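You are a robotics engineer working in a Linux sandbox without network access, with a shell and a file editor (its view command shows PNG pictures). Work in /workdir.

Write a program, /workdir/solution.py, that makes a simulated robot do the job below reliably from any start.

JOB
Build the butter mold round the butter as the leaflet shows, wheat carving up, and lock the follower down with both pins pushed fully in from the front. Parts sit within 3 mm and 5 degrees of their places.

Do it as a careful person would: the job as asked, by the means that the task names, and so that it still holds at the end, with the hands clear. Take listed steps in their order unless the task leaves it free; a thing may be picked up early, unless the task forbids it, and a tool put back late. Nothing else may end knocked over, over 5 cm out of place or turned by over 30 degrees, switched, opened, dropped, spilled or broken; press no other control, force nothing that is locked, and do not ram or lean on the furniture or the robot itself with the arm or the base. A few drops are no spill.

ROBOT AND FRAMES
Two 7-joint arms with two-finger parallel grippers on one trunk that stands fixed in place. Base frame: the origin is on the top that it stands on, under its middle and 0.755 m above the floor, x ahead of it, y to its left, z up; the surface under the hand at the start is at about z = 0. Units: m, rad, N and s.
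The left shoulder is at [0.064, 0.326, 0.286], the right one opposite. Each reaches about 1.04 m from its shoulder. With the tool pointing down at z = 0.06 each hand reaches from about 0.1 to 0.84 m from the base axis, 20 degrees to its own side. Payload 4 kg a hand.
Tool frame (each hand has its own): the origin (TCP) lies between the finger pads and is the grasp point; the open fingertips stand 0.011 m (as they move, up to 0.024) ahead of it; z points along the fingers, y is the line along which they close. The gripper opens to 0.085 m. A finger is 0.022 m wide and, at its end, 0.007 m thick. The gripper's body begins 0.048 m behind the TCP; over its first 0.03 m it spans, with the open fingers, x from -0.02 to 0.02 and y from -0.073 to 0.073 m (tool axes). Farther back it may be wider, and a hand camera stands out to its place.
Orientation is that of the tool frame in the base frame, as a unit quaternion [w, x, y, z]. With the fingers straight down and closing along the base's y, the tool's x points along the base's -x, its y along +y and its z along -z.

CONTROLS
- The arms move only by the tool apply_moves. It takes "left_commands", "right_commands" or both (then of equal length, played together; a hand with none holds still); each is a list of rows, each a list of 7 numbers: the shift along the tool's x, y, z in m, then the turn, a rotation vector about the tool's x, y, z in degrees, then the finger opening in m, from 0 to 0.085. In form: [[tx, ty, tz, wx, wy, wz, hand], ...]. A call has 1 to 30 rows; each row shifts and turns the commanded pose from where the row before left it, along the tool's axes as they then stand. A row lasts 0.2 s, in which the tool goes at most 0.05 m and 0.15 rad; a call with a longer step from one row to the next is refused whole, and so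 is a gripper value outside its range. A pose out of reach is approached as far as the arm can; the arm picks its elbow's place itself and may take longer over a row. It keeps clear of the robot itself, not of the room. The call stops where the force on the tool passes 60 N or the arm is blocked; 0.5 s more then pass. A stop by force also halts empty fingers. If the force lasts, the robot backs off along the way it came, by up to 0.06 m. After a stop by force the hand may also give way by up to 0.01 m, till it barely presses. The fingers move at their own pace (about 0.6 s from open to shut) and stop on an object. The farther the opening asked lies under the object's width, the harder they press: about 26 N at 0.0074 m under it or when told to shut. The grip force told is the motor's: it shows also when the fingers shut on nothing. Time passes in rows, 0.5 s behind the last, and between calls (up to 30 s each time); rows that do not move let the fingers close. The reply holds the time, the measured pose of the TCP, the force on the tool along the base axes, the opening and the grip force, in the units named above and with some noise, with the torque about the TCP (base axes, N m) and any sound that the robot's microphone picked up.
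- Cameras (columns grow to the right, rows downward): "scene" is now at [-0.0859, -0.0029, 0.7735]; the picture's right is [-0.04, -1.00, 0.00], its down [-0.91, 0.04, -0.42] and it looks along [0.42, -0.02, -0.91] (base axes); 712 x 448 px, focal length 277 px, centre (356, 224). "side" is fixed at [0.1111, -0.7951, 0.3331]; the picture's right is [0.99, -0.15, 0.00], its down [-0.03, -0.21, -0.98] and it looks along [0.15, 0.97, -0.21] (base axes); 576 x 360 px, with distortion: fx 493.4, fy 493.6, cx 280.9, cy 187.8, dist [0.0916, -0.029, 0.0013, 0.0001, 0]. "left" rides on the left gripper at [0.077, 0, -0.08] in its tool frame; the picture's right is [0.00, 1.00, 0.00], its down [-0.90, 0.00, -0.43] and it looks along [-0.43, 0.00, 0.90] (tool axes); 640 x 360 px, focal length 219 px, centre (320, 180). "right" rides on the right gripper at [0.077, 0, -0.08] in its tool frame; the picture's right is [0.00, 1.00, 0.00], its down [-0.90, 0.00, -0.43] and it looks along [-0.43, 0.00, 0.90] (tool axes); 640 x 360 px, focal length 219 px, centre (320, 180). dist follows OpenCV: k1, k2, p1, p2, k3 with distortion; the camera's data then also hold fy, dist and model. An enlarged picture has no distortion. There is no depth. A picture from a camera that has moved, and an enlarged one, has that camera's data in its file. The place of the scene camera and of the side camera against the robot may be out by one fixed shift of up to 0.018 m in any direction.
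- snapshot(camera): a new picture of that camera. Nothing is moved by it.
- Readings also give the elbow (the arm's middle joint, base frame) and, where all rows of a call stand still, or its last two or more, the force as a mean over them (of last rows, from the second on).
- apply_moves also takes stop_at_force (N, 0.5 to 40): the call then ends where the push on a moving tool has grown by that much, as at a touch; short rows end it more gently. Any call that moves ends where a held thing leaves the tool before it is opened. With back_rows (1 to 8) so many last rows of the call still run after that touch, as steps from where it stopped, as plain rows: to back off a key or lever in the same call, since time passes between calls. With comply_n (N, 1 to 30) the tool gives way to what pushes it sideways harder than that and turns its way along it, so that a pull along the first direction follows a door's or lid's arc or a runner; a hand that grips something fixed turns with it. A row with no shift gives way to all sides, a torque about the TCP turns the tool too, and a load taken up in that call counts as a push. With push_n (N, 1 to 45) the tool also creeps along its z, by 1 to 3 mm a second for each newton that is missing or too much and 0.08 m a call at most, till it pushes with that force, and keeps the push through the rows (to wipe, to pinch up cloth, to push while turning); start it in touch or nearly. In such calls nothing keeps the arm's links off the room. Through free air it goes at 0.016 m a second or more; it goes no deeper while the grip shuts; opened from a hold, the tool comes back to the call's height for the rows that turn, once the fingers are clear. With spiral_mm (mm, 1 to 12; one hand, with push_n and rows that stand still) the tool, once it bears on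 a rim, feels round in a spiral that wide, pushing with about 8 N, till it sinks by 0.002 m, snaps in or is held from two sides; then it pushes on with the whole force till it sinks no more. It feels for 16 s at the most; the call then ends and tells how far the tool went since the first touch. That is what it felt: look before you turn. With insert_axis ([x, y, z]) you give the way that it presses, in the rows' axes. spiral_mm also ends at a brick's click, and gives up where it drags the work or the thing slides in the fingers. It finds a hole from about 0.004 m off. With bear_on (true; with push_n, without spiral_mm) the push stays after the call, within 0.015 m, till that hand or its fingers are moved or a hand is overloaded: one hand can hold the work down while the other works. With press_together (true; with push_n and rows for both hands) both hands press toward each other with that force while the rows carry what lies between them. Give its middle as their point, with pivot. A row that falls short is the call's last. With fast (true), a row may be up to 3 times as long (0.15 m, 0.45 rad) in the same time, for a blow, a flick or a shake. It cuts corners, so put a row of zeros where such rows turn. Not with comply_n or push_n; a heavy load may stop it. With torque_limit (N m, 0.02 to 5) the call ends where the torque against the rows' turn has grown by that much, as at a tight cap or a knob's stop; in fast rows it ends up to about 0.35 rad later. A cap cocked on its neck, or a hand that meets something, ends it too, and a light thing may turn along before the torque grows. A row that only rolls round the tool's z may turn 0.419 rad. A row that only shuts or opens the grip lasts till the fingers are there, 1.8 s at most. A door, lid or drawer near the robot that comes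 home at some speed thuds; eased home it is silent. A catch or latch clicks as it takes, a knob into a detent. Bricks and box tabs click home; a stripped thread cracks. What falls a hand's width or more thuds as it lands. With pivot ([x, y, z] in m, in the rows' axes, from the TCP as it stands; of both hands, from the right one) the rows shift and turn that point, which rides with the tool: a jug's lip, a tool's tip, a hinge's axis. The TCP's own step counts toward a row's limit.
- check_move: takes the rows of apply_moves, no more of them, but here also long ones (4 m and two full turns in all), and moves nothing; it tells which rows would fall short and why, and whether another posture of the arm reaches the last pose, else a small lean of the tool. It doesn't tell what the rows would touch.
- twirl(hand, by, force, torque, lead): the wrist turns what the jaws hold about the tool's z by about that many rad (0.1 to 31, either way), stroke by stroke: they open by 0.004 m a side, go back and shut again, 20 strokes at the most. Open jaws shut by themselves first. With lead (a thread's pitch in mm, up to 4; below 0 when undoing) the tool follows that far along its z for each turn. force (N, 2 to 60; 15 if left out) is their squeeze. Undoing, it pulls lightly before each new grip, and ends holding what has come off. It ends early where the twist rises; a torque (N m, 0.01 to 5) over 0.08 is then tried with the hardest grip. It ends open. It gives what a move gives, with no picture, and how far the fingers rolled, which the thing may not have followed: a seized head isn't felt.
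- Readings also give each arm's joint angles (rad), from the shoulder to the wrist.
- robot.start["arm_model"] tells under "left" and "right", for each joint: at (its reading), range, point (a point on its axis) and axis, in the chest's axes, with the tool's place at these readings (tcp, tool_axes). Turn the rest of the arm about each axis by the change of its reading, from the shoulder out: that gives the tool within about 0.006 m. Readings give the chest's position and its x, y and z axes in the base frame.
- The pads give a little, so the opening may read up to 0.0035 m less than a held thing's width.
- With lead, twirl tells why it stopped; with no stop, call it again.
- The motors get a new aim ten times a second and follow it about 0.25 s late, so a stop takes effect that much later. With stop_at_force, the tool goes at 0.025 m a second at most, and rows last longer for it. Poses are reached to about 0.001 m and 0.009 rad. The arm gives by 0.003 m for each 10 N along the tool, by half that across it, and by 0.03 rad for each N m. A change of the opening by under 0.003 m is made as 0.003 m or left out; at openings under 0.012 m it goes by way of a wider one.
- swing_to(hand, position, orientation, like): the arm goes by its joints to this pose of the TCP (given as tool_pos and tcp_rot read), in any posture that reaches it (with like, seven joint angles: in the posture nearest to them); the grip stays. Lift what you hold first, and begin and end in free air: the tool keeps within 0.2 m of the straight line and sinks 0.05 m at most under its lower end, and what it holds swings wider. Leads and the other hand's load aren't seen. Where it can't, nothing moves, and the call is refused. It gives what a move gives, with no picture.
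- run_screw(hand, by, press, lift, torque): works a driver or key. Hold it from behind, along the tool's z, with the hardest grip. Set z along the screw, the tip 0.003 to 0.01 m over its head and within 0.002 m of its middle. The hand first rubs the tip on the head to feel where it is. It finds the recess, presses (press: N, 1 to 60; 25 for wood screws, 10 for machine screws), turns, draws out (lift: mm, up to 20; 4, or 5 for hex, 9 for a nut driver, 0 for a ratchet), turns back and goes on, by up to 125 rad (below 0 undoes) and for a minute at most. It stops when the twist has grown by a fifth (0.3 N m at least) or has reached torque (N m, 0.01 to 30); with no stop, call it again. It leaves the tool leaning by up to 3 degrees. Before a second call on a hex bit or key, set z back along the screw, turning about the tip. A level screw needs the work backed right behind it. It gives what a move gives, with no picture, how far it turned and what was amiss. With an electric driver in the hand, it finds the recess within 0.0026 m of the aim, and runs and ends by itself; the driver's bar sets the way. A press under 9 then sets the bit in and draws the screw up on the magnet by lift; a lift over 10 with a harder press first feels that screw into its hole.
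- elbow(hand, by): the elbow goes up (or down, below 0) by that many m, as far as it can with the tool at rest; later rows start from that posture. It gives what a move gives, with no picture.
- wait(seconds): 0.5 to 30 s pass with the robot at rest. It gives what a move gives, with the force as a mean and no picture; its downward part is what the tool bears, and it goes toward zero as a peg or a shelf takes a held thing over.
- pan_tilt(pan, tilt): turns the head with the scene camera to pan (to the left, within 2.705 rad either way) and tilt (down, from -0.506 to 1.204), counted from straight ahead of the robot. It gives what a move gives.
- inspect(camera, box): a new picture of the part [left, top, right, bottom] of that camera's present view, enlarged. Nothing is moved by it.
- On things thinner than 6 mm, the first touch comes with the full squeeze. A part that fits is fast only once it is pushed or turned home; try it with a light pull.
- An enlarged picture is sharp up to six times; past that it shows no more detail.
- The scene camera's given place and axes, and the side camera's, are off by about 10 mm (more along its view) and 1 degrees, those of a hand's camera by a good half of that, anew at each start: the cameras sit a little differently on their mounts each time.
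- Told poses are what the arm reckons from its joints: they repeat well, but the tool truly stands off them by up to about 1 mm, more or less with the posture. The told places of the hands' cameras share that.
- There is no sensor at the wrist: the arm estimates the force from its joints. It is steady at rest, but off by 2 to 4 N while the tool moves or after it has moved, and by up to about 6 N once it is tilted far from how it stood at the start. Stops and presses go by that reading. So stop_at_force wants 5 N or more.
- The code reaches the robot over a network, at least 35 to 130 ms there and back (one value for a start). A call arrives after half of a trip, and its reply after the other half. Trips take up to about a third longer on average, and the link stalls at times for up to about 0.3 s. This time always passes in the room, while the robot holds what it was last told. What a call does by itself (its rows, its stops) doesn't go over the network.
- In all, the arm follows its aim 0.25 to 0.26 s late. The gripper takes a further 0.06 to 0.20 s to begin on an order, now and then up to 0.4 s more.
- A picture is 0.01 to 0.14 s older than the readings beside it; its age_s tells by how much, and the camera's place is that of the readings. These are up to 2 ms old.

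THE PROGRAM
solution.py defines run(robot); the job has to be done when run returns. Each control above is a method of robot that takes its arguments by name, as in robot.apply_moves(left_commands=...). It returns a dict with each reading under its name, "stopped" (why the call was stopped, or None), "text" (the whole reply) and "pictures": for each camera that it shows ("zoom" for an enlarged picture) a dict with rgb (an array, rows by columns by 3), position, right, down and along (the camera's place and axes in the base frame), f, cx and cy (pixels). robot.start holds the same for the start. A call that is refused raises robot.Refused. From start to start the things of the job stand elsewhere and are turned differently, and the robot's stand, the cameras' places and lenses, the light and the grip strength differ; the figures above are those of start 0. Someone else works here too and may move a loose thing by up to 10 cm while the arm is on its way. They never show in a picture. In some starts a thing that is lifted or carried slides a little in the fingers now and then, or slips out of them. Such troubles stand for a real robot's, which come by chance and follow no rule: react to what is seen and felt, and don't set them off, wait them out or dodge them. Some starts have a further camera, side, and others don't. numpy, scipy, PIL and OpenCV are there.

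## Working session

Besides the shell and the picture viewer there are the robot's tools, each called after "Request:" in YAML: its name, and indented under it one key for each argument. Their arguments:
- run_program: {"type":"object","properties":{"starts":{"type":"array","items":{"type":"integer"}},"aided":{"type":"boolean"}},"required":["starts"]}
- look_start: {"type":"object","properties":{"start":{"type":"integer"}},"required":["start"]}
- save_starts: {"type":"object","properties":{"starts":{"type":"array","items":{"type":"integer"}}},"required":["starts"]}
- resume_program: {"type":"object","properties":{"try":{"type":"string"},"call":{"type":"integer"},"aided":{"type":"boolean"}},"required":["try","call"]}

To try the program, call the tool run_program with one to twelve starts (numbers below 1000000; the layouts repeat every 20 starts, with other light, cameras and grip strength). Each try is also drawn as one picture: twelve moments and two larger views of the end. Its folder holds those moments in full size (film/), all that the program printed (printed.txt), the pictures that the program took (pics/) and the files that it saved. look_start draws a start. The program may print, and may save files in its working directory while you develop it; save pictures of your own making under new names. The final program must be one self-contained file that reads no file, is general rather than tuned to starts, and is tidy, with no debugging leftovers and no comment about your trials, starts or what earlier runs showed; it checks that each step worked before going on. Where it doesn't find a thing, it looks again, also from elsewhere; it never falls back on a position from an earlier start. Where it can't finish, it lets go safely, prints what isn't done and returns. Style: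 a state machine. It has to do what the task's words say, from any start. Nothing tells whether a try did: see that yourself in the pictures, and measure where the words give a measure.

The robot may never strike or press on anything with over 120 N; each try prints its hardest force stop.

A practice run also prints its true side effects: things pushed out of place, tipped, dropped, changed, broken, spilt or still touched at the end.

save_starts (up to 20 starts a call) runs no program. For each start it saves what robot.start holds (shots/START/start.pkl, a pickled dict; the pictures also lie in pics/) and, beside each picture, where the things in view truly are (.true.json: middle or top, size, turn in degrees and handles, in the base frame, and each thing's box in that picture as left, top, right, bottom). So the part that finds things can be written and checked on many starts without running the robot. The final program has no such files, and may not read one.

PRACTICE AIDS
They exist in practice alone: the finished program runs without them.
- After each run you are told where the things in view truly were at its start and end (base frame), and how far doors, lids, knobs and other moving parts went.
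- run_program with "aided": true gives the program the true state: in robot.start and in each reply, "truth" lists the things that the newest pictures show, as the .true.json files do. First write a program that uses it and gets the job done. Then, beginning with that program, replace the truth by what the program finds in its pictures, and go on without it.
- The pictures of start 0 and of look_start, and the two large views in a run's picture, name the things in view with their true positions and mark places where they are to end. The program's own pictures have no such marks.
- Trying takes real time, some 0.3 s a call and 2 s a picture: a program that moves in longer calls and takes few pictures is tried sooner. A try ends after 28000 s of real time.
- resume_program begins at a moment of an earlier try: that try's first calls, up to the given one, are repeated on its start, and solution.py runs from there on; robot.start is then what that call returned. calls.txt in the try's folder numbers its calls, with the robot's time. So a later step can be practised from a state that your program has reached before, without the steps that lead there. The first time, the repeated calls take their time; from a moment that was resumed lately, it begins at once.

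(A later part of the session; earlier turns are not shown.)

Request:
run_program:
  starts: [505,511,507,508,510,512,514,515,516,517,518,519]
  aided: true

```text
start 505: the program ran to its end; ended at 749 s after 380 calls; force stops 0; side effects: none; picture: runs/050_start505/film.png
truly, at the start (base frame, m): carved wheat block middle [0.181, 0.259, 0.018], turned 55.0 degrees; short end wall middle [0.305, 0.265, 0.046], turned 0.0 degrees; long side wall middle [0.28, -0.235, 0.046], turned -90.0 degrees; locking pin middle [0.186, -0.19, 0.03], turned -90.0 degrees; short end wall middle [0.305, 0.2, 0.046], turned 0.0 degrees; long side wall middle [0.345, -0.235, 0.046], turned -90.0 degrees; locking pin middle [0.186, -0.265, 0.03], turned -90.0 degrees; worked butter middle [0.338, 0.045, 0.023], turned -90.0 degrees; follower middle [0.25, 0.135, 0.039], turned 0.0 degrees; dinner candle middle [0.6, 0.354, 0.238], turned 88.0 degrees; candlestick middle [0.6, 0.353, 0.07], turned -96.0 degrees; dinner candle middle [0.617, 0.529, 0.238], turned 122.0 degrees; leaflet middle [0.615, 0.05, 0.133], turned -90.0 degrees; butter making board middle [0.25, -0.02, 0.017], turned -90.0 degrees; soapstone slab middle [0.215, -0.02, 0.028], turned -90.0 degrees; candlestick middle [0.618, 0.528, 0.07], turned -62.0 degrees
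truly, at the end (base frame, m): carved wheat block middle [0.215, -0.021, 0.044], turned 90.0 degrees; short end wall middle [0.216, 0.037, 0.064], turned 0.0 degrees; long side wall middle [0.249, -0.02, 0.064], turned -90.0 degrees; locking pin middle [0.209, 0.01, 0.086], turned -90.0 degrees; short end wall middle [0.216, -0.077, 0.064], turned 0.0 degrees; long side wall middle [0.181, -0.021, 0.064], turned -90.0 degrees; locking pin middle [0.209, -0.052, 0.086], turned -90.0 degrees; worked butter middle [0.215, -0.02, 0.061], turned -90.0 degrees; follower middle [0.215, -0.02, 0.099], turned 90.0 degrees; dinner candle middle [0.6, 0.354, 0.238], turned 88.0 degrees; dinner candle middle [0.617, 0.529, 0.238], turned 122.0 degrees; salt shaker middle [0.55, -0.702, 0.06], turned -100.0 degrees; candlestick middle [0.6, 0.353, 0.07], turned -96.0 degrees; candlestick middle [0.618, 0.528, 0.07], turned -62.0 degrees; serving turntable middle [0.593, -0.601, 0.022], turned to -0.0 degrees (shut 0.0, open 360.0)
truly, parts that move: serving turntable turns from 0 (shut) to 360 (open) degrees: -0 at the start, -0 to -0 on the way, -0 at the end
The mold is built and both pins are in.
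{'find_part': 9, 'approach': 9, 'carry': 9, 'dropped': 0, 'put_back': 0, 'push_pin': 2, 'hand_over': 0, 'survey': 0} 1329

start 511: the program ran to its end; ended at 1036 s after 428 calls; force stops 0; side effects: none; picture: runs/050_start511/film.png
truly, at the start (base frame, m): carved wheat block middle [0.153, 0.194, 0.018], turned -70.0 degrees; short end wall middle [0.305, 0.215, 0.046], turned 0.0 degrees; long side wall middle [0.28, -0.285, 0.046], turned -90.0 degrees; locking pin middle [0.186, -0.24, 0.03], turned -90.0 degrees; short end wall middle [0.305, 0.15, 0.046], turned 0.0 degrees; long side wall middle [0.345, -0.285, 0.046], turned -90.0 degrees; locking pin middle [0.186, -0.315, 0.03], turned -90.0 degrees; worked butter middle [0.338, -0.005, 0.023], turned -90.0 degrees; follower middle [0.25, 0.085, 0.039], turned 0.0 degrees; dinner candle middle [0.616, 0.328, 0.238], turned 73.0 degrees; leaflet middle [0.615, 0.0, 0.133], turned -90.0 degrees; soapstone slab middle [0.215, -0.07, 0.028], turned -90.0 degrees; butter making board middle [0.25, -0.07, 0.017], turned -90.0 degrees
truly, at the end (base frame, m): carved wheat block middle [0.215, -0.07, 0.044], turned -90.0 degrees; short end wall middle [0.216, -0.013, 0.064], turned 0.0 degrees; long side wall middle [0.249, -0.07, 0.064], turned -90.0 degrees; locking pin middle [0.209, -0.039, 0.086], turned -90.0 degrees; short end wall middle [0.216, -0.127, 0.064], turned 0.0 degrees; long side wall middle [0.181, -0.071, 0.064], turned -90.0 degrees; locking pin middle [0.209, -0.101, 0.086], turned -90.0 degrees; worked butter middle [0.215, -0.07, 0.061], turned -90.0 degrees; follower middle [0.215, -0.07, 0.099], turned 90.0 degrees; dinner candle middle [0.58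, 0.472, 0.238], turned 100.0 degrees; dinner candle middle [0.616, 0.328, 0.238], turned 73.0 degrees; candlestick middle [0.58, 0.471, 0.07], turned -84.0 degrees; salt shaker middle [0.554, -0.641, 0.06], turned -95.0 degrees; serving turntable middle [0.589, -0.537, 0.022], turned to -0.0 degrees (shut 0.0, open 360.0); pepper shaker middle [0.605, -0.646, 0.06], turned -95.0 degrees
truly, parts that move: serving turntable turns from 0 (shut) to 360 (open) degrees: -0 at the start, -0 to -0 on the way, -0 at the end
The mold is built and both pins are in.
{'find_part': 11, 'approach': 11, 'carry': 9, 'dropped': 0, 'put_back': 0, 'push_pin': 2, 'hand_over': 0, 'survey': 2} 1800

start 507: the program ran to its end; ended at 695 s after 380 calls; force stops 0; side effects: none; picture: runs/050_start507/film.png
truly, at the start (base frame, m): carved wheat block middle [0.225, 0.18, 0.018], turned -90.0 degrees; short end wall middle [0.355, 0.215, 0.046], turned 0.0 degrees; long side wall middle [0.33, -0.285, 0.046], turned -90.0 degrees; locking pin middle [0.236, -0.24, 0.03], turned -90.0 degrees; short end wall middle [0.355, 0.15, 0.046], turned 0.0 degrees; long side wall middle [0.395, -0.285, 0.046], turned -90.0 degrees; locking pin middle [0.236, -0.315, 0.03], turned -90.0 degrees; worked butter middle [0.388, -0.005, 0.023], turned -90.0 degrees; follower middle [0.3, 0.085, 0.039], turned 0.0 degrees; dinner candle middle [0.648, 0.319, 0.238], turned 73.0 degrees; leaflet middle [0.665, 0.0, 0.133], turned -90.0 degrees; soapstone slab middle [0.265, -0.07, 0.028], turned -90.0 degrees; butter making board middle [0.3, -0.07, 0.017], turned -90.0 degrees; candlestick middle [0.648, 0.318, 0.07], turned -111.0 degrees
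truly, at the end (base frame, m): carved wheat block middle [0.265, -0.07, 0.044], turned -90.0 degrees; short end wall middle [0.266, -0.013, 0.064], turned 0.0 degrees; long side wall middle [0.299, -0.07, 0.064], turned -90.0 degrees; locking pin middle [0.259, -0.04, 0.086], turned -90.0 degrees; short end wall middle [0.266, -0.127, 0.064], turned 0.0 degrees; long side wall middle [0.231, -0.07, 0.064], turned -90.0 degrees; locking pin middle [0.259, -0.102, 0.086], turned -90.0 degrees; worked butter middle [0.266, -0.07, 0.061], turned -90.0 degrees; follower middle [0.266, -0.07, 0.099], turned 90.0 degrees; dinner candle middle [0.661, 0.496, 0.238], turned 91.0 degrees; dinner candle middle [0.648, 0.319, 0.238], turned 73.0 degrees
truly, parts that move: serving turntable turns from 0 (shut) to 360 (open) degrees: -0 at the start, -0 to -0 on the way, -0 at the end
The mold is built and both pins are in.
{'find_part': 9, 'approach': 10, 'carry': 9, 'dropped': 0, 'put_back': 0, 'push_pin': 2, 'hand_over': 0, 'survey': 0} 1234

start 508: the program ran to its end; ended at 708 s after 368 calls; force stops 0; side effects: none; picture: runs/050_start508/film.png
truly, at the start (base frame, m): carved wheat block middle [0.18, 0.229, 0.018], turned -37.0 degrees; short end wall middle [0.355, 0.315, 0.046], turned 0.0 degrees; long side wall middle [0.33, -0.185, 0.046], turned -90.0 degrees; locking pin middle [0.236, -0.14, 0.03], turned -90.0 degrees; short end wall middle [0.355, 0.25, 0.046], turned 0.0 degrees; long side wall middle [0.395, -0.185, 0.046], turned -90.0 degrees; locking pin middle [0.236, -0.215, 0.03], turned -90.0 degrees; worked butter middle [0.388, 0.095, 0.023], turned -90.0 degrees; follower middle [0.308, 0.203, 0.039],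 turned -180.0 degrees; dinner candle middle [0.687, 0.421, 0.238], turned 84.0 degrees; dinner candle middle [0.637, 0.571, 0.238], turned 77.0 degrees; candlestick middle [0.687, 0.42, 0.07], turned -101.0 degrees; soapstone slab middle [0.265, 0.03, 0.028], turned -90.0 degrees; butter making board middle [0.3, 0.03, 0.017], turned -90.0 degrees; leaflet middle [0.665, 0.1, 0.133], turned -90.0 degrees; candlestick middle [0.637, 0.569, 0.07], turned -107.0 degrees
truly, at the end (base frame, m): carved wheat block middle [0.265, 0.03, 0.044], turned 90.0 degrees; short end wall middle [0.266, 0.087, 0.064], turned 0.0 degrees; long side wall middle [0.299, 0.03, 0.064], turned -90.0 degrees; locking pin middle [0.259, 0.06, 0.086], turned -90.0 degrees; short end wall middle [0.266, -0.027, 0.064], turned 0.0 degrees; long side wall middle [0.231, 0.03, 0.064], turned -90.0 degrees; locking pin middle [0.259, -0.002, 0.086], turned -90.0 degrees; worked butter middle [0.265, 0.031, 0.061], turned -90.0 degrees; follower middle [0.265, 0.03, 0.099], turned -90.0 degrees; dinner candle middle [0.637, 0.571, 0.238], turned 77.0 degrees; dinner candle middle [0.687, 0.421, 0.238], turned 84.0 degrees; salt shaker middle [0.623, -0.585, 0.06], turned -81.0 degrees
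truly, parts that move: serving turntable turns from 0 (shut) to 360 (open) degrees: -0 at the start, -0 to -0 on the way, -0 at the end
The mold is built and both pins are in.
{'find_part': 9, 'approach': 11, 'carry': 9, 'dropped': 0, 'put_back': 0, 'push_pin': 2, 'hand_over': 0, 'survey': 0} 1267

start 510: the program ran to its end; ended at 1434 s after 528 calls; force stops 0; side effects: none; picture: runs/050_start510/film.png
truly, at the start (base frame, m): carved wheat block middle [0.173, 0.215, 0.018], turned -104.0 degrees; short end wall middle [0.305, 0.215, 0.046], turned 0.0 degrees; long side wall middle [0.28, -0.285, 0.046], turned -90.0 degrees; locking pin middle [0.186, -0.24, 0.03], turned -90.0 degrees; short end wall middle [0.305, 0.15, 0.046], turned 0.0 degrees; long side wall middle [0.345, -0.285, 0.046], turned -90.0 degrees; locking pin middle [0.186, -0.315, 0.03], turned -90.0 degrees; worked butter middle [0.338, -0.005, 0.023], turned -90.0 degrees; follower middle [0.25, 0.085, 0.039], turned 0.0 degrees; dinner candle middle [0.589, 0.354, 0.238], turned 76.0 degrees; leaflet middle [0.615, 0.0, 0.133], turned -90.0 degrees; soapstone slab middle [0.215, -0.07, 0.028], turned -90.0 degrees; butter making board middle [0.25, -0.07, 0.017], turned -90.0 degrees; serving turntable middle [0.528, -0.52, 0.022], turned to -0.0 degrees (shut 0.0, open 360.0)
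truly, at the end (base frame, m): carved wheat block middle [0.215, -0.07, 0.044], turned -90.0 degrees; short end wall middle [0.216, -0.013, 0.064], turned 0.0 degrees; long side wall middle [0.249, -0.07, 0.064], turned -90.0 degrees; locking pin middle [0.209, -0.039, 0.086], turned -90.0 degrees; short end wall middle [0.216, -0.127, 0.064], turned 0.0 degrees; long side wall middle [0.181, -0.071, 0.064], turned -90.0 degrees; locking pin middle [0.209, -0.102, 0.086], turned -90.0 degrees; worked butter middle [0.215, -0.069, 0.061], turned -90.0 degrees; follower middle [0.216, -0.07, 0.099], turned -90.0 degrees; dinner candle middle [0.589, 0.354, 0.238], turned 76.0 degrees; dinner candle middle [0.609, 0.486, 0.238], turned 101.0 degrees; salt shaker middle [0.516, -0.629, 0.06], turned -83.0 degrees; serving turntable middle [0.528, -0.52, 0.022], turned to -0.0 degrees (shut 0.0, open 360.0); pepper shaker middle [0.567, -0.623, 0.06], turned -83.0 degrees; candlestick middle [0.589, 0.353, 0.07], turned -108.0 degrees; candlestick middle [0.609, 0.485, 0.07], turned -83.0 degrees
truly, parts that move: serving turntable turns from 0 (shut) to 360 (open) degrees: -0 at the start, -0 to -0 on the way, -0 at the end
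The mold is built and both pins are in.
{'find_part': 14, 'approach': 12, 'carry': 9, 'dropped': 0, 'put_back': 0, 'push_pin': 2, 'hand_over': 0, 'survey': 5} 2421

start 512: the program ran to its end; ended at 734 s after 378 calls; force stops 0; side effects: none; picture: runs/050_start512/film.png
truly, at the start (base frame, m): carved wheat block middle [0.174, 0.244, 0.018], turned -158.0 degrees; short end wall middle [0.355, 0.315, 0.046], turned 0.0 degrees; long side wall middle [0.33, -0.185, 0.046], turned -90.0 degrees; locking pin middle [0.236, -0.14, 0.03], turned -90.0 degrees; short end wall middle [0.355, 0.25, 0.046], turned 0.0 degrees; long side wall middle [0.395, -0.185, 0.046], turned -90.0 degrees; locking pin middle [0.236, -0.215, 0.03], turned -90.0 degrees; worked butter middle [0.388, 0.095, 0.023], turned -90.0 degrees; follower middle [0.3, 0.185, 0.039], turned 0.0 degrees; dinner candle middle [0.661, 0.455, 0.238], turned 100.0 degrees; leaflet middle [0.665, 0.1, 0.133], turned -90.0 degrees; candlestick middle [0.661, 0.454, 0.07], turned -84.0 degrees; soapstone slab middle [0.265, 0.03, 0.028], turned -90.0 degrees; dinner candle middle [0.703, 0.579, 0.238], turned 91.0 degrees; butter making board middle [0.3, 0.03, 0.017], turned -90.0 degrees; candlestick middle [0.704, 0.578, 0.07], turned -93.0 degrees
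truly, at the end (base frame, m): carved wheat block middle [0.265, 0.03, 0.044], turned -90.0 degrees; short end wall middle [0.266, 0.087, 0.064], turned 0.0 degrees; long side wall middle [0.299, 0.029, 0.064], turned -90.0 degrees; locking pin middle [0.259, -0.003, 0.086], turned -90.0 degrees; short end wall middle [0.266, -0.027, 0.064], turned 0.0 degrees; long side wall middle [0.231, 0.029, 0.064], turned -90.0 degrees; locking pin middle [0.259, 0.06, 0.086], turned -90.0 degrees; worked butter middle [0.265, 0.03, 0.061], turned -90.0 degrees; follower middle [0.265, 0.03, 0.099], turned -90.0 degrees; dinner candle middle [0.661, 0.455, 0.238], turned 100.0 degrees; dinner candle middle [0.703, 0.579, 0.238], turned 91.0 degrees; salt shaker middle [0.595, -0.628, 0.06], turned -101.0 degrees
truly, parts that move: serving turntable turns from 0 (shut) to 360 (open) degrees: -0 at the start, -0 to -0 on the way, -0 at the end
The mold is built and both pins are in.
{'find_part': 9, 'approach': 12, 'carry': 9, 'dropped': 0, 'put_back': 0, 'push_pin': 2, 'hand_over': 0, 'survey': 0} 1282

start 514: the program ran to its end; ended at 660 s after 353 calls; force stops 0; side effects: none; picture: runs/050_start514/film.png
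truly, at the start (base frame, m): carved wheat block middle [0.212, 0.256, 0.018], turned -140.0 degrees; short end wall middle [0.355, 0.265, 0.046], turned 0.0 degrees; long side wall middle [0.33, -0.235, 0.046], turned -90.0 degrees; locking pin middle [0.236, -0.19, 0.03], turned -90.0 degrees; short end wall middle [0.355, 0.2, 0.046], turned 0.0 degrees; long side wall middle [0.395, -0.235, 0.046], turned -90.0 degrees; locking pin middle [0.236, -0.265, 0.03], turned -90.0 degrees; worked butter middle [0.388, 0.045, 0.023], turned -90.0 degrees; follower middle [0.3, 0.135, 0.039], turned 0.0 degrees; dinner candle middle [0.645, 0.343, 0.238], turned 105.0 degrees; candlestick middle [0.646, 0.342, 0.07], turned -79.0 degrees; leaflet middle [0.665, 0.05, 0.133], turned -90.0 degrees; butter making board middle [0.3, -0.02, 0.017], turned -90.0 degrees; soapstone slab middle [0.265, -0.02, 0.028], turned -90.0 degrees; dinner candle middle [0.699, 0.518, 0.238], turned 102.0 degrees; candlestick middle [0.7, 0.517, 0.07], turned -82.0 degrees
truly, at the end (base frame, m): carved wheat block middle [0.265, -0.02, 0.044], turned -90.0 degrees; short end wall middle [0.266, 0.037, 0.064], turned 0.0 degrees; long side wall middle [0.299, -0.021, 0.064], turned -90.0 degrees; locking pin middle [0.259, 0.011, 0.086], turned -90.0 degrees; short end wall middle [0.266, -0.077, 0.064], turned 0.0 degrees; long side wall middle [0.231, -0.021, 0.064], turned -90.0 degrees; locking pin middle [0.259, -0.052, 0.086], turned -90.0 degrees; worked butter middle [0.264, -0.019, 0.061], turned -90.0 degrees; follower middle [0.266, -0.021, 0.099], turned 90.0 degrees; dinner candle middle [0.645, 0.343, 0.238], turned 105.0 degrees; dinner candle middle [0.699, 0.518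, 0.238], turned 102.0 degrees; salt shaker middle [0.567, -0.682, 0.06], turned -116.0 degrees
truly, parts that move: serving turntable turns from 0 (shut) to 360 (open) degrees: -0 at the start, -0 to -0 on the way, -0 at the end
The mold is built and both pins are in.
{'find_part': 9, 'approach': 9, 'carry': 9, 'dropped': 0, 'put_back': 0, 'push_pin': 2, 'hand_over': 0, 'survey': 0} 1162

start 515: the program ran to its end; ended at 690 s after 370 calls; force stops 0; side effects: none; picture: runs/050_start515/film.png
truly, at the start (base frame, m): carved wheat block middle [0.169, 0.215, 0.017], turned -129.0 degrees; short end wall middle [0.355, 0.315, 0.046], turned 0.0 degrees; long side wall middle [0.33, -0.185, 0.046], turned -90.0 degrees; locking pin middle [0.236, -0.14, 0.03], turned -90.0 degrees; short end wall middle [0.355, 0.25, 0.046], turned 0.0 degrees; long side wall middle [0.395, -0.185, 0.046], turned -90.0 degrees; locking pin middle [0.236, -0.215, 0.03], turned -90.0 degrees; worked butter middle [0.388, 0.095, 0.023], turned -90.0 degrees; follower middle [0.3, 0.185, 0.039], turned 0.0 degrees; dinner candle middle [0.655, 0.387, 0.238], turned 110.0 degrees; candlestick middle [0.656, 0.386, 0.07], turned -74.0 degrees; leaflet middle [0.665, 0.1, 0.133], turned -90.0 degrees; butter making board middle [0.3, 0.03, 0.017], turned -90.0 degrees; soapstone slab middle [0.265, 0.03, 0.028], turned -90.0 degrees; dinner candle middle [0.694, 0.58, 0.238], turned 86.0 degrees; candlestick middle [0.694, 0.579, 0.07], turned -99.0 degrees
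truly, at the end (base frame, m): carved wheat block middle [0.265, 0.03, 0.044], turned -90.0 degrees; short end wall middle [0.266, 0.087, 0.064], turned 0.0 degrees; long side wall middle [0.299, 0.03, 0.064], turned -90.0 degrees; locking pin middle [0.259, 0.061, 0.086], turned -90.0 degrees; short end wall middle [0.266, -0.027, 0.064], turned 0.0 degrees; long side wall middle [0.231, 0.03, 0.064], turned -90.0 degrees; locking pin middle [0.259, -0.001, 0.086], turned -90.0 degrees; worked butter middle [0.265, 0.031, 0.061], turned -90.0 degrees; follower middle [0.265, 0.03, 0.099], turned 90.0 degrees; dinner candle middle [0.655, 0.387, 0.238], turned 110.0 degrees; salt shaker middle [0.561, -0.527, 0.06], turned -125.0 degrees; pepper shaker middle [0.603, -0.556, 0.06], turned -125.0 degrees; dinner candle middle [0.694, 0.58, 0.238], turned 86.0 degrees
truly, parts that move: serving turntable turns from 0 (shut) to 360 (open) degrees: -0 at the start, -0 to -0 on the way, -0 at the end
The mold is built and both pins are in.
{'find_part': 9, 'approach': 9, 'carry': 9, 'dropped': 0, 'put_back': 0, 'push_pin': 2, 'hand_over': 0, 'survey': 0} 1148

start 516: the program ran to its end; ended at 773 s after 419 calls; force stops 0; side effects: none; picture: runs/050_start516/film.png
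truly, at the start (base frame, m): carved wheat block middle [0.206, 0.233, 0.018], turned -113.0 degrees; short end wall middle [0.355, 0.215, 0.046], turned 0.0 degrees; long side wall middle [0.33, -0.285, 0.046], turned -90.0 degrees; locking pin middle [0.236, -0.24, 0.03], turned -90.0 degrees; short end wall middle [0.355, 0.15, 0.046], turned 0.0 degrees; long side wall middle [0.395, -0.285, 0.046], turned -90.0 degrees; locking pin middle [0.236, -0.315, 0.03], turned -90.0 degrees; worked butter middle [0.402, 0.041, 0.023], turned -85.0 degrees; follower middle [0.3, 0.085, 0.039], turned 0.0 degrees; dinner candle middle [0.652, 0.357, 0.238], turned 84.0 degrees; leaflet middle [0.665, 0.0, 0.133], turned -90.0 degrees; butter making board middle [0.3, -0.07, 0.017], turned -90.0 degrees; soapstone slab middle [0.265, -0.07, 0.028], turned -90.0 degrees; candlestick middle [0.652, 0.356, 0.07], turned -101.0 degrees; dinner candle middle [0.697, 0.474, 0.238], turned 100.0 degrees; serving turntable middle [0.637, -0.626, 0.022], turned to -0.0 degrees (shut 0.0, open 360.0)
truly, at the end (base frame, m): carved wheat block middle [0.265, -0.071, 0.044], turned -90.0 degrees; short end wall middle [0.265, -0.014, 0.064], turned 0.0 degrees; long side wall middle [0.299, -0.071, 0.064], turned -90.0 degrees; locking pin middle [0.259, -0.04, 0.086], turned -90.0 degrees; short end wall middle [0.265, -0.128, 0.064], turned 0.0 degrees; long side wall middle [0.231, -0.07, 0.064], turned -90.0 degrees; locking pin middle [0.259, -0.101, 0.086], turned -90.0 degrees; worked butter middle [0.265, -0.071, 0.061], turned -90.0 degrees; follower middle [0.265, -0.071, 0.099], turned -90.0 degrees; dinner candle middle [0.652, 0.357, 0.238], turned 84.0 degrees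; dinner candle middle [0.697, 0.474, 0.238], turned 100.0 degrees
truly, parts that move: serving turntable turns from 0 (shut) to 360 (open) degrees: -0 at the start, -0 to -0 on the way, -0 at the end
the wheat block slipped out of the fingers; looking for it
The mold is built and both pins are in.
{'find_part': 10, 'approach': 10, 'carry': 10, 'dropped': 1, 'put_back': 0, 'push_pin': 2, 'hand_over': 0, 'survey': 1} 1291

start 517: the program ran to its end; ended at 770 s after 417 calls; force stops 0; side effects: none; picture: runs/050_start517/film.png
truly, at the start (base frame, m): carved wheat block middle [0.207, 0.237, 0.018], turned 59.0 degrees; short end wall middle [0.355, 0.215, 0.046], turned 0.0 degrees; long side wall middle [0.33, -0.285, 0.046], turned -90.0 degrees; locking pin middle [0.236, -0.24, 0.03], turned -90.0 degrees; short end wall middle [0.355, 0.15, 0.046], turned 0.0 degrees; long side wall middle [0.395, -0.285, 0.046], turned -90.0 degrees; locking pin middle [0.236, -0.315, 0.03], turned -90.0 degrees; worked butter middle [0.38, -0.043, 0.023], turned 82.0 degrees; follower middle [0.3, 0.085, 0.039], turned 0.0 degrees; dinner candle middle [0.674, 0.329, 0.238], turned 101.0 degrees; leaflet middle [0.665, 0.0, 0.133], turned -90.0 degrees; dinner candle middle [0.68, 0.473, 0.238], turned 95.0 degrees; soapstone slab middle [0.265, -0.07, 0.028], turned -90.0 degrees; butter making board middle [0.3, -0.07, 0.017], turned -90.0 degrees; candlestick middle [0.674, 0.327, 0.07], turned -84.0 degrees
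truly, at the end (base frame, m): carved wheat block middle [0.265, -0.071, 0.044], turned 90.0 degrees; short end wall middle [0.266, -0.013, 0.064], turned 0.0 degrees; long side wall middle [0.299, -0.07, 0.064], turned -90.0 degrees; locking pin middle [0.259, -0.04, 0.086], turned -90.0 degrees; short end wall middle [0.266, -0.127, 0.064], turned 0.0 degrees; long side wall middle [0.231, -0.07, 0.064], turned -90.0 degrees; locking pin middle [0.259, -0.102, 0.086], turned -90.0 degrees; worked butter middle [0.265, -0.07, 0.061], turned 90.0 degrees; follower middle [0.266, -0.07, 0.099], turned 90.0 degrees; dinner candle middle [0.68, 0.473, 0.238], turned 95.0 degrees; dinner candle middle [0.674, 0.329, 0.238], turned 101.0 degrees
truly, parts that move: serving turntable turns from 0 (shut) to 360 (open) degrees: -0 at the start, -0 to -0 on the way, -0 at the end
The mold is built and both pins are in.
{'find_part': 9, 'approach': 10, 'carry': 9, 'dropped': 0, 'put_back': 0, 'push_pin': 2, 'hand_over': 0, 'survey': 0} 1270

start 518: the program ran to its end; ended at 717 s after 371 calls; force stops 0; side effects: none; picture: runs/050_start518/film.png
truly, at the start (base frame, m): carved wheat block middle [0.173, 0.254, 0.018], turned -132.0 degrees; short end wall middle [0.305, 0.265, 0.046], turned 0.0 degrees; long side wall middle [0.28, -0.235, 0.046], turned -90.0 degrees; locking pin middle [0.186, -0.19, 0.03], turned -90.0 degrees; short end wall middle [0.305, 0.2, 0.046], turned 0.0 degrees; long side wall middle [0.345, -0.235, 0.046], turned -90.0 degrees; locking pin middle [0.186, -0.265, 0.03], turned -90.0 degrees; worked butter middle [0.352, 0.009, 0.023], turned 103.0 degrees; follower middle [0.25, 0.135, 0.039],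 turned 0.0 degrees; dinner candle middle [0.625, 0.379, 0.238], turned 93.0 degrees; dinner candle middle [0.618, 0.515, 0.238], turned 92.0 degrees; candlestick middle [0.625, 0.378, 0.07], turned -91.0 degrees; leaflet middle [0.615, 0.05, 0.133], turned -90.0 degrees; candlestick middle [0.618, 0.514, 0.07], turned -92.0 degrees; butter making board middle [0.25, -0.02, 0.017], turned -90.0 degrees; soapstone slab middle [0.215, -0.02, 0.028], turned -90.0 degrees
truly, at the end (base frame, m): carved wheat block middle [0.215, -0.02, 0.044], turned -90.0 degrees; short end wall middle [0.216, 0.037, 0.064], turned 0.0 degrees; long side wall middle [0.249, -0.02, 0.064], turned -90.0 degrees; locking pin middle [0.209, 0.01, 0.086], turned -90.0 degrees; short end wall middle [0.216, -0.077, 0.064], turned 0.0 degrees; long side wall middle [0.181, -0.021, 0.064], turned -90.0 degrees; locking pin middle [0.209, -0.051, 0.086], turned -90.0 degrees; worked butter middle [0.215, -0.02, 0.061], turned 90.0 degrees; follower middle [0.215, -0.02, 0.099], turned 90.0 degrees; dinner candle middle [0.618, 0.515, 0.238], turned 92.0 degrees; dinner candle middle [0.625, 0.379, 0.238], turned 93.0 degrees; salt shaker middle [0.53, -0.687, 0.06], turned -101.0 degrees; serving turntable middle [0.575, -0.586, 0.022], turned to -0.0 degrees (shut 0.0, open 360.0); candlestick middle [0.618, 0.514, 0.07], turned -92.0 degrees
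truly, parts that move: serving turntable turns from 0 (shut) to 360 (open) degrees: -0 at the start, -0 to -0 on the way, -0 at the end
The mold is built and both pins are in.
{'find_part': 9, 'approach': 9, 'carry': 9, 'dropped': 0, 'put_back': 0, 'push_pin': 2, 'hand_over': 0, 'survey': 0} 1266

start 519: the program ran to its end; ended at 794 s after 427 calls; force stops 0; side effects: none; picture: runs/050_start519/film.png
truly, at the start (base frame, m): carved wheat block middle [0.18, 0.289, 0.018], turned 28.0 degrees; short end wall middle [0.305, 0.265, 0.046], turned 0.0 degrees; long side wall middle [0.28, -0.235, 0.046], turned -90.0 degrees; locking pin middle [0.186, -0.19, 0.03], turned -90.0 degrees; short end wall middle [0.305, 0.2, 0.046], turned 0.0 degrees; long side wall middle [0.345, -0.235, 0.046], turned -90.0 degrees; locking pin middle [0.186, -0.265, 0.03], turned -90.0 degrees; worked butter middle [0.338, 0.045, 0.023], turned -90.0 degrees; follower middle [0.25, 0.135, 0.039], turned 0.0 degrees; leaflet middle [0.615, 0.05, 0.133], turned -90.0 degrees; dinner candle middle [0.635, 0.397, 0.238], turned 77.0 degrees; butter making board middle [0.25, -0.02, 0.017], turned -90.0 degrees; soapstone slab middle [0.215, -0.02, 0.028], turned -90.0 degrees; candlestick middle [0.635, 0.396, 0.07], turned -108.0 degrees; dinner candle middle [0.641, 0.53, 0.238], turned 102.0 degrees
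truly, at the end (base frame, m): carved wheat block middle [0.215, -0.02, 0.044], turned 90.0 degrees; short end wall middle [0.216, 0.037, 0.064], turned 0.0 degrees; long side wall middle [0.249, -0.021, 0.064], turned -90.0 degrees; locking pin middle [0.209, 0.01, 0.086], turned -90.0 degrees; short end wall middle [0.216, -0.077, 0.064], turned 0.0 degrees; long side wall middle [0.181, -0.02, 0.064], turned -90.0 degrees; locking pin middle [0.209, -0.051, 0.086], turned -90.0 degrees; worked butter middle [0.215, -0.02, 0.061], turned -90.0 degrees; follower middle [0.215, -0.02, 0.099], turned 90.0 degrees; dinner candle middle [0.635, 0.397, 0.238], turned 77.0 degrees; dinner candle middle [0.641, 0.53, 0.238], turned 102.0 degrees; salt shaker middle [0.521, -0.569, 0.06], turned -96.0 degrees; pepper shaker middle [0.572, -0.574, 0.06], turned -96.0 degrees; serving turntable middle [0.557, -0.465, 0.022], turned to -0.0 degrees (shut 0.0, open 360.0)
truly, parts that move: serving turntable turns from 0 (shut) to 360 (open) degrees: -0 at the start, -0 to -0 on the way, -0 at the end
The mold is built and both pins are in.
{'find_part': 10, 'approach': 10, 'carry': 9, 'dropped': 0, 'put_back': 0, 'push_pin': 2, 'hand_over': 0, 'survey': 1} 1323
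```

```bash
cd /workdir; ls; ls runs | tail -30; wc -l src/*; cat lg.sh lg2.sh lg3.sh build.sh
```

```text
__pycache__
base2.py
build.sh
e1.py
e2.py
e3.py
e4.py
e5.py
e6.py
e7.py
e8.py
ed.py
fin.py
h1.py
h2.py
h3.py
h4.py
h5.py
h6.py
h7.py
h8.py
lg.sh
lg2.sh
lg3.sh
lib0.py
m1.py
m2.py
m3.py
m4.py
meas.py
mont.py
pics
proto.py
proto2.py
pv.py
runs
shots
sol_dev.py
solution.py
src
src_v1
src_v2
src_v3
src_v4
src_v5
start0
summ.py
t0.py
t1.py
t10.py
t11.py
t12.py
t13.py
t14.py
t15.py
t16.py
t17.py
t18.py
t19.py
t2.py
t20.py
t21.py
t22.py
t23.py
t24.py
t25.py
t26.py
t27.py
t28.py
t29.py
t3.py
t30.py
t31.py
t32.py
t33.py
t34.py
t35.py
t36.py
t37.py
t38.py
t39.py
t4.py
t40.py
t41.py
t42.py
t43.py
t44.py
t45.py
t46.py
t5.py
t6.py
t7.py
t8.py
t9.py
v
vis0.py
046_start348
046_start370
046_start392
046_start415
046_start437
046_start459
047_start327
048_start459
049_start500
049_start501
049_start502
049_start503
049_start504
049_start505
049_start506
049_start509
049_start511
049_start513
050_start505
050_start507
050_start508
050_start510
050_start511
050_start512
050_start514
050_start515
050_start516
050_start517
050_start518
050_start519
  251 src/a_geom.py
  262 src/b_vision.py
  133 src/c_kit.py
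  252 src/d_robot.py
  915 src/e_job.py
  129 src/z_dev.py
 1942 total
#!/bin/bash
# condensed log
grep -v "measure_mold mold 0.[789]\|^plan_grasp\|^let_go\|^check #\|^take #\|^insert #\|apply_moves stopped: stopped in row [0-9]* (.* hand): the force on the tool changed" $(ls -d /workdir/runs/$1 2>/dev/null || ls -d /workdir/runs/$1*)/log.txt | sed 's/(true yaw/(/; s/  */ /g; s/\[ /[/g; s/ \]/]/g' | cut -c1-${2:-150}
#!/bin/bash
/workdir/lg.sh $1 ${3:-125} | sed -n "/$2/,\$p" | grep -v "still_there\|^find_part\|search pin 0.22\|search wheat\|close_in\|check: \|move .* True\|search.*\[\]" | sed 's/\] \[[-0-9., ]*$/]/; s/ real=[0-9]*//; s/ t=[0-9.]*//'
#!/bin/bash
# insertions only
cat $(ls -d /workdir/runs/$1*)/log.txt | awk '/^find_part/{print $1,$5,$6,$7} /^insert/{p=1} /^find_part/{p=0} p' | grep -v "measure_mold\|stopped\|check: \|^insert\|^let_go\|^check #\|search" | sed 's/(true yaw/(/; s/  */ /g; s/\[ /[/g; s/ \]/]/g; s/ real=[0-9]*//' | cut -c1-${2:-120}
#!/bin/bash
cd /workdir; cat src/a_geom.py src/b_vision.py src/c_kit.py src/d_robot.py src/e_job.py > solution.py
[ "$1" = dev ] && cat src/z_dev.py >> solution.py
[ -n "$2" ] && echo "RESUME = '$(ls /workdir/runs/$2*/state$3.pkl)'" >> solution.py
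[ -n "$4" ] && echo "$4" >> solution.py
python3 -m py_compile solution.py && wc -l solution.py
```

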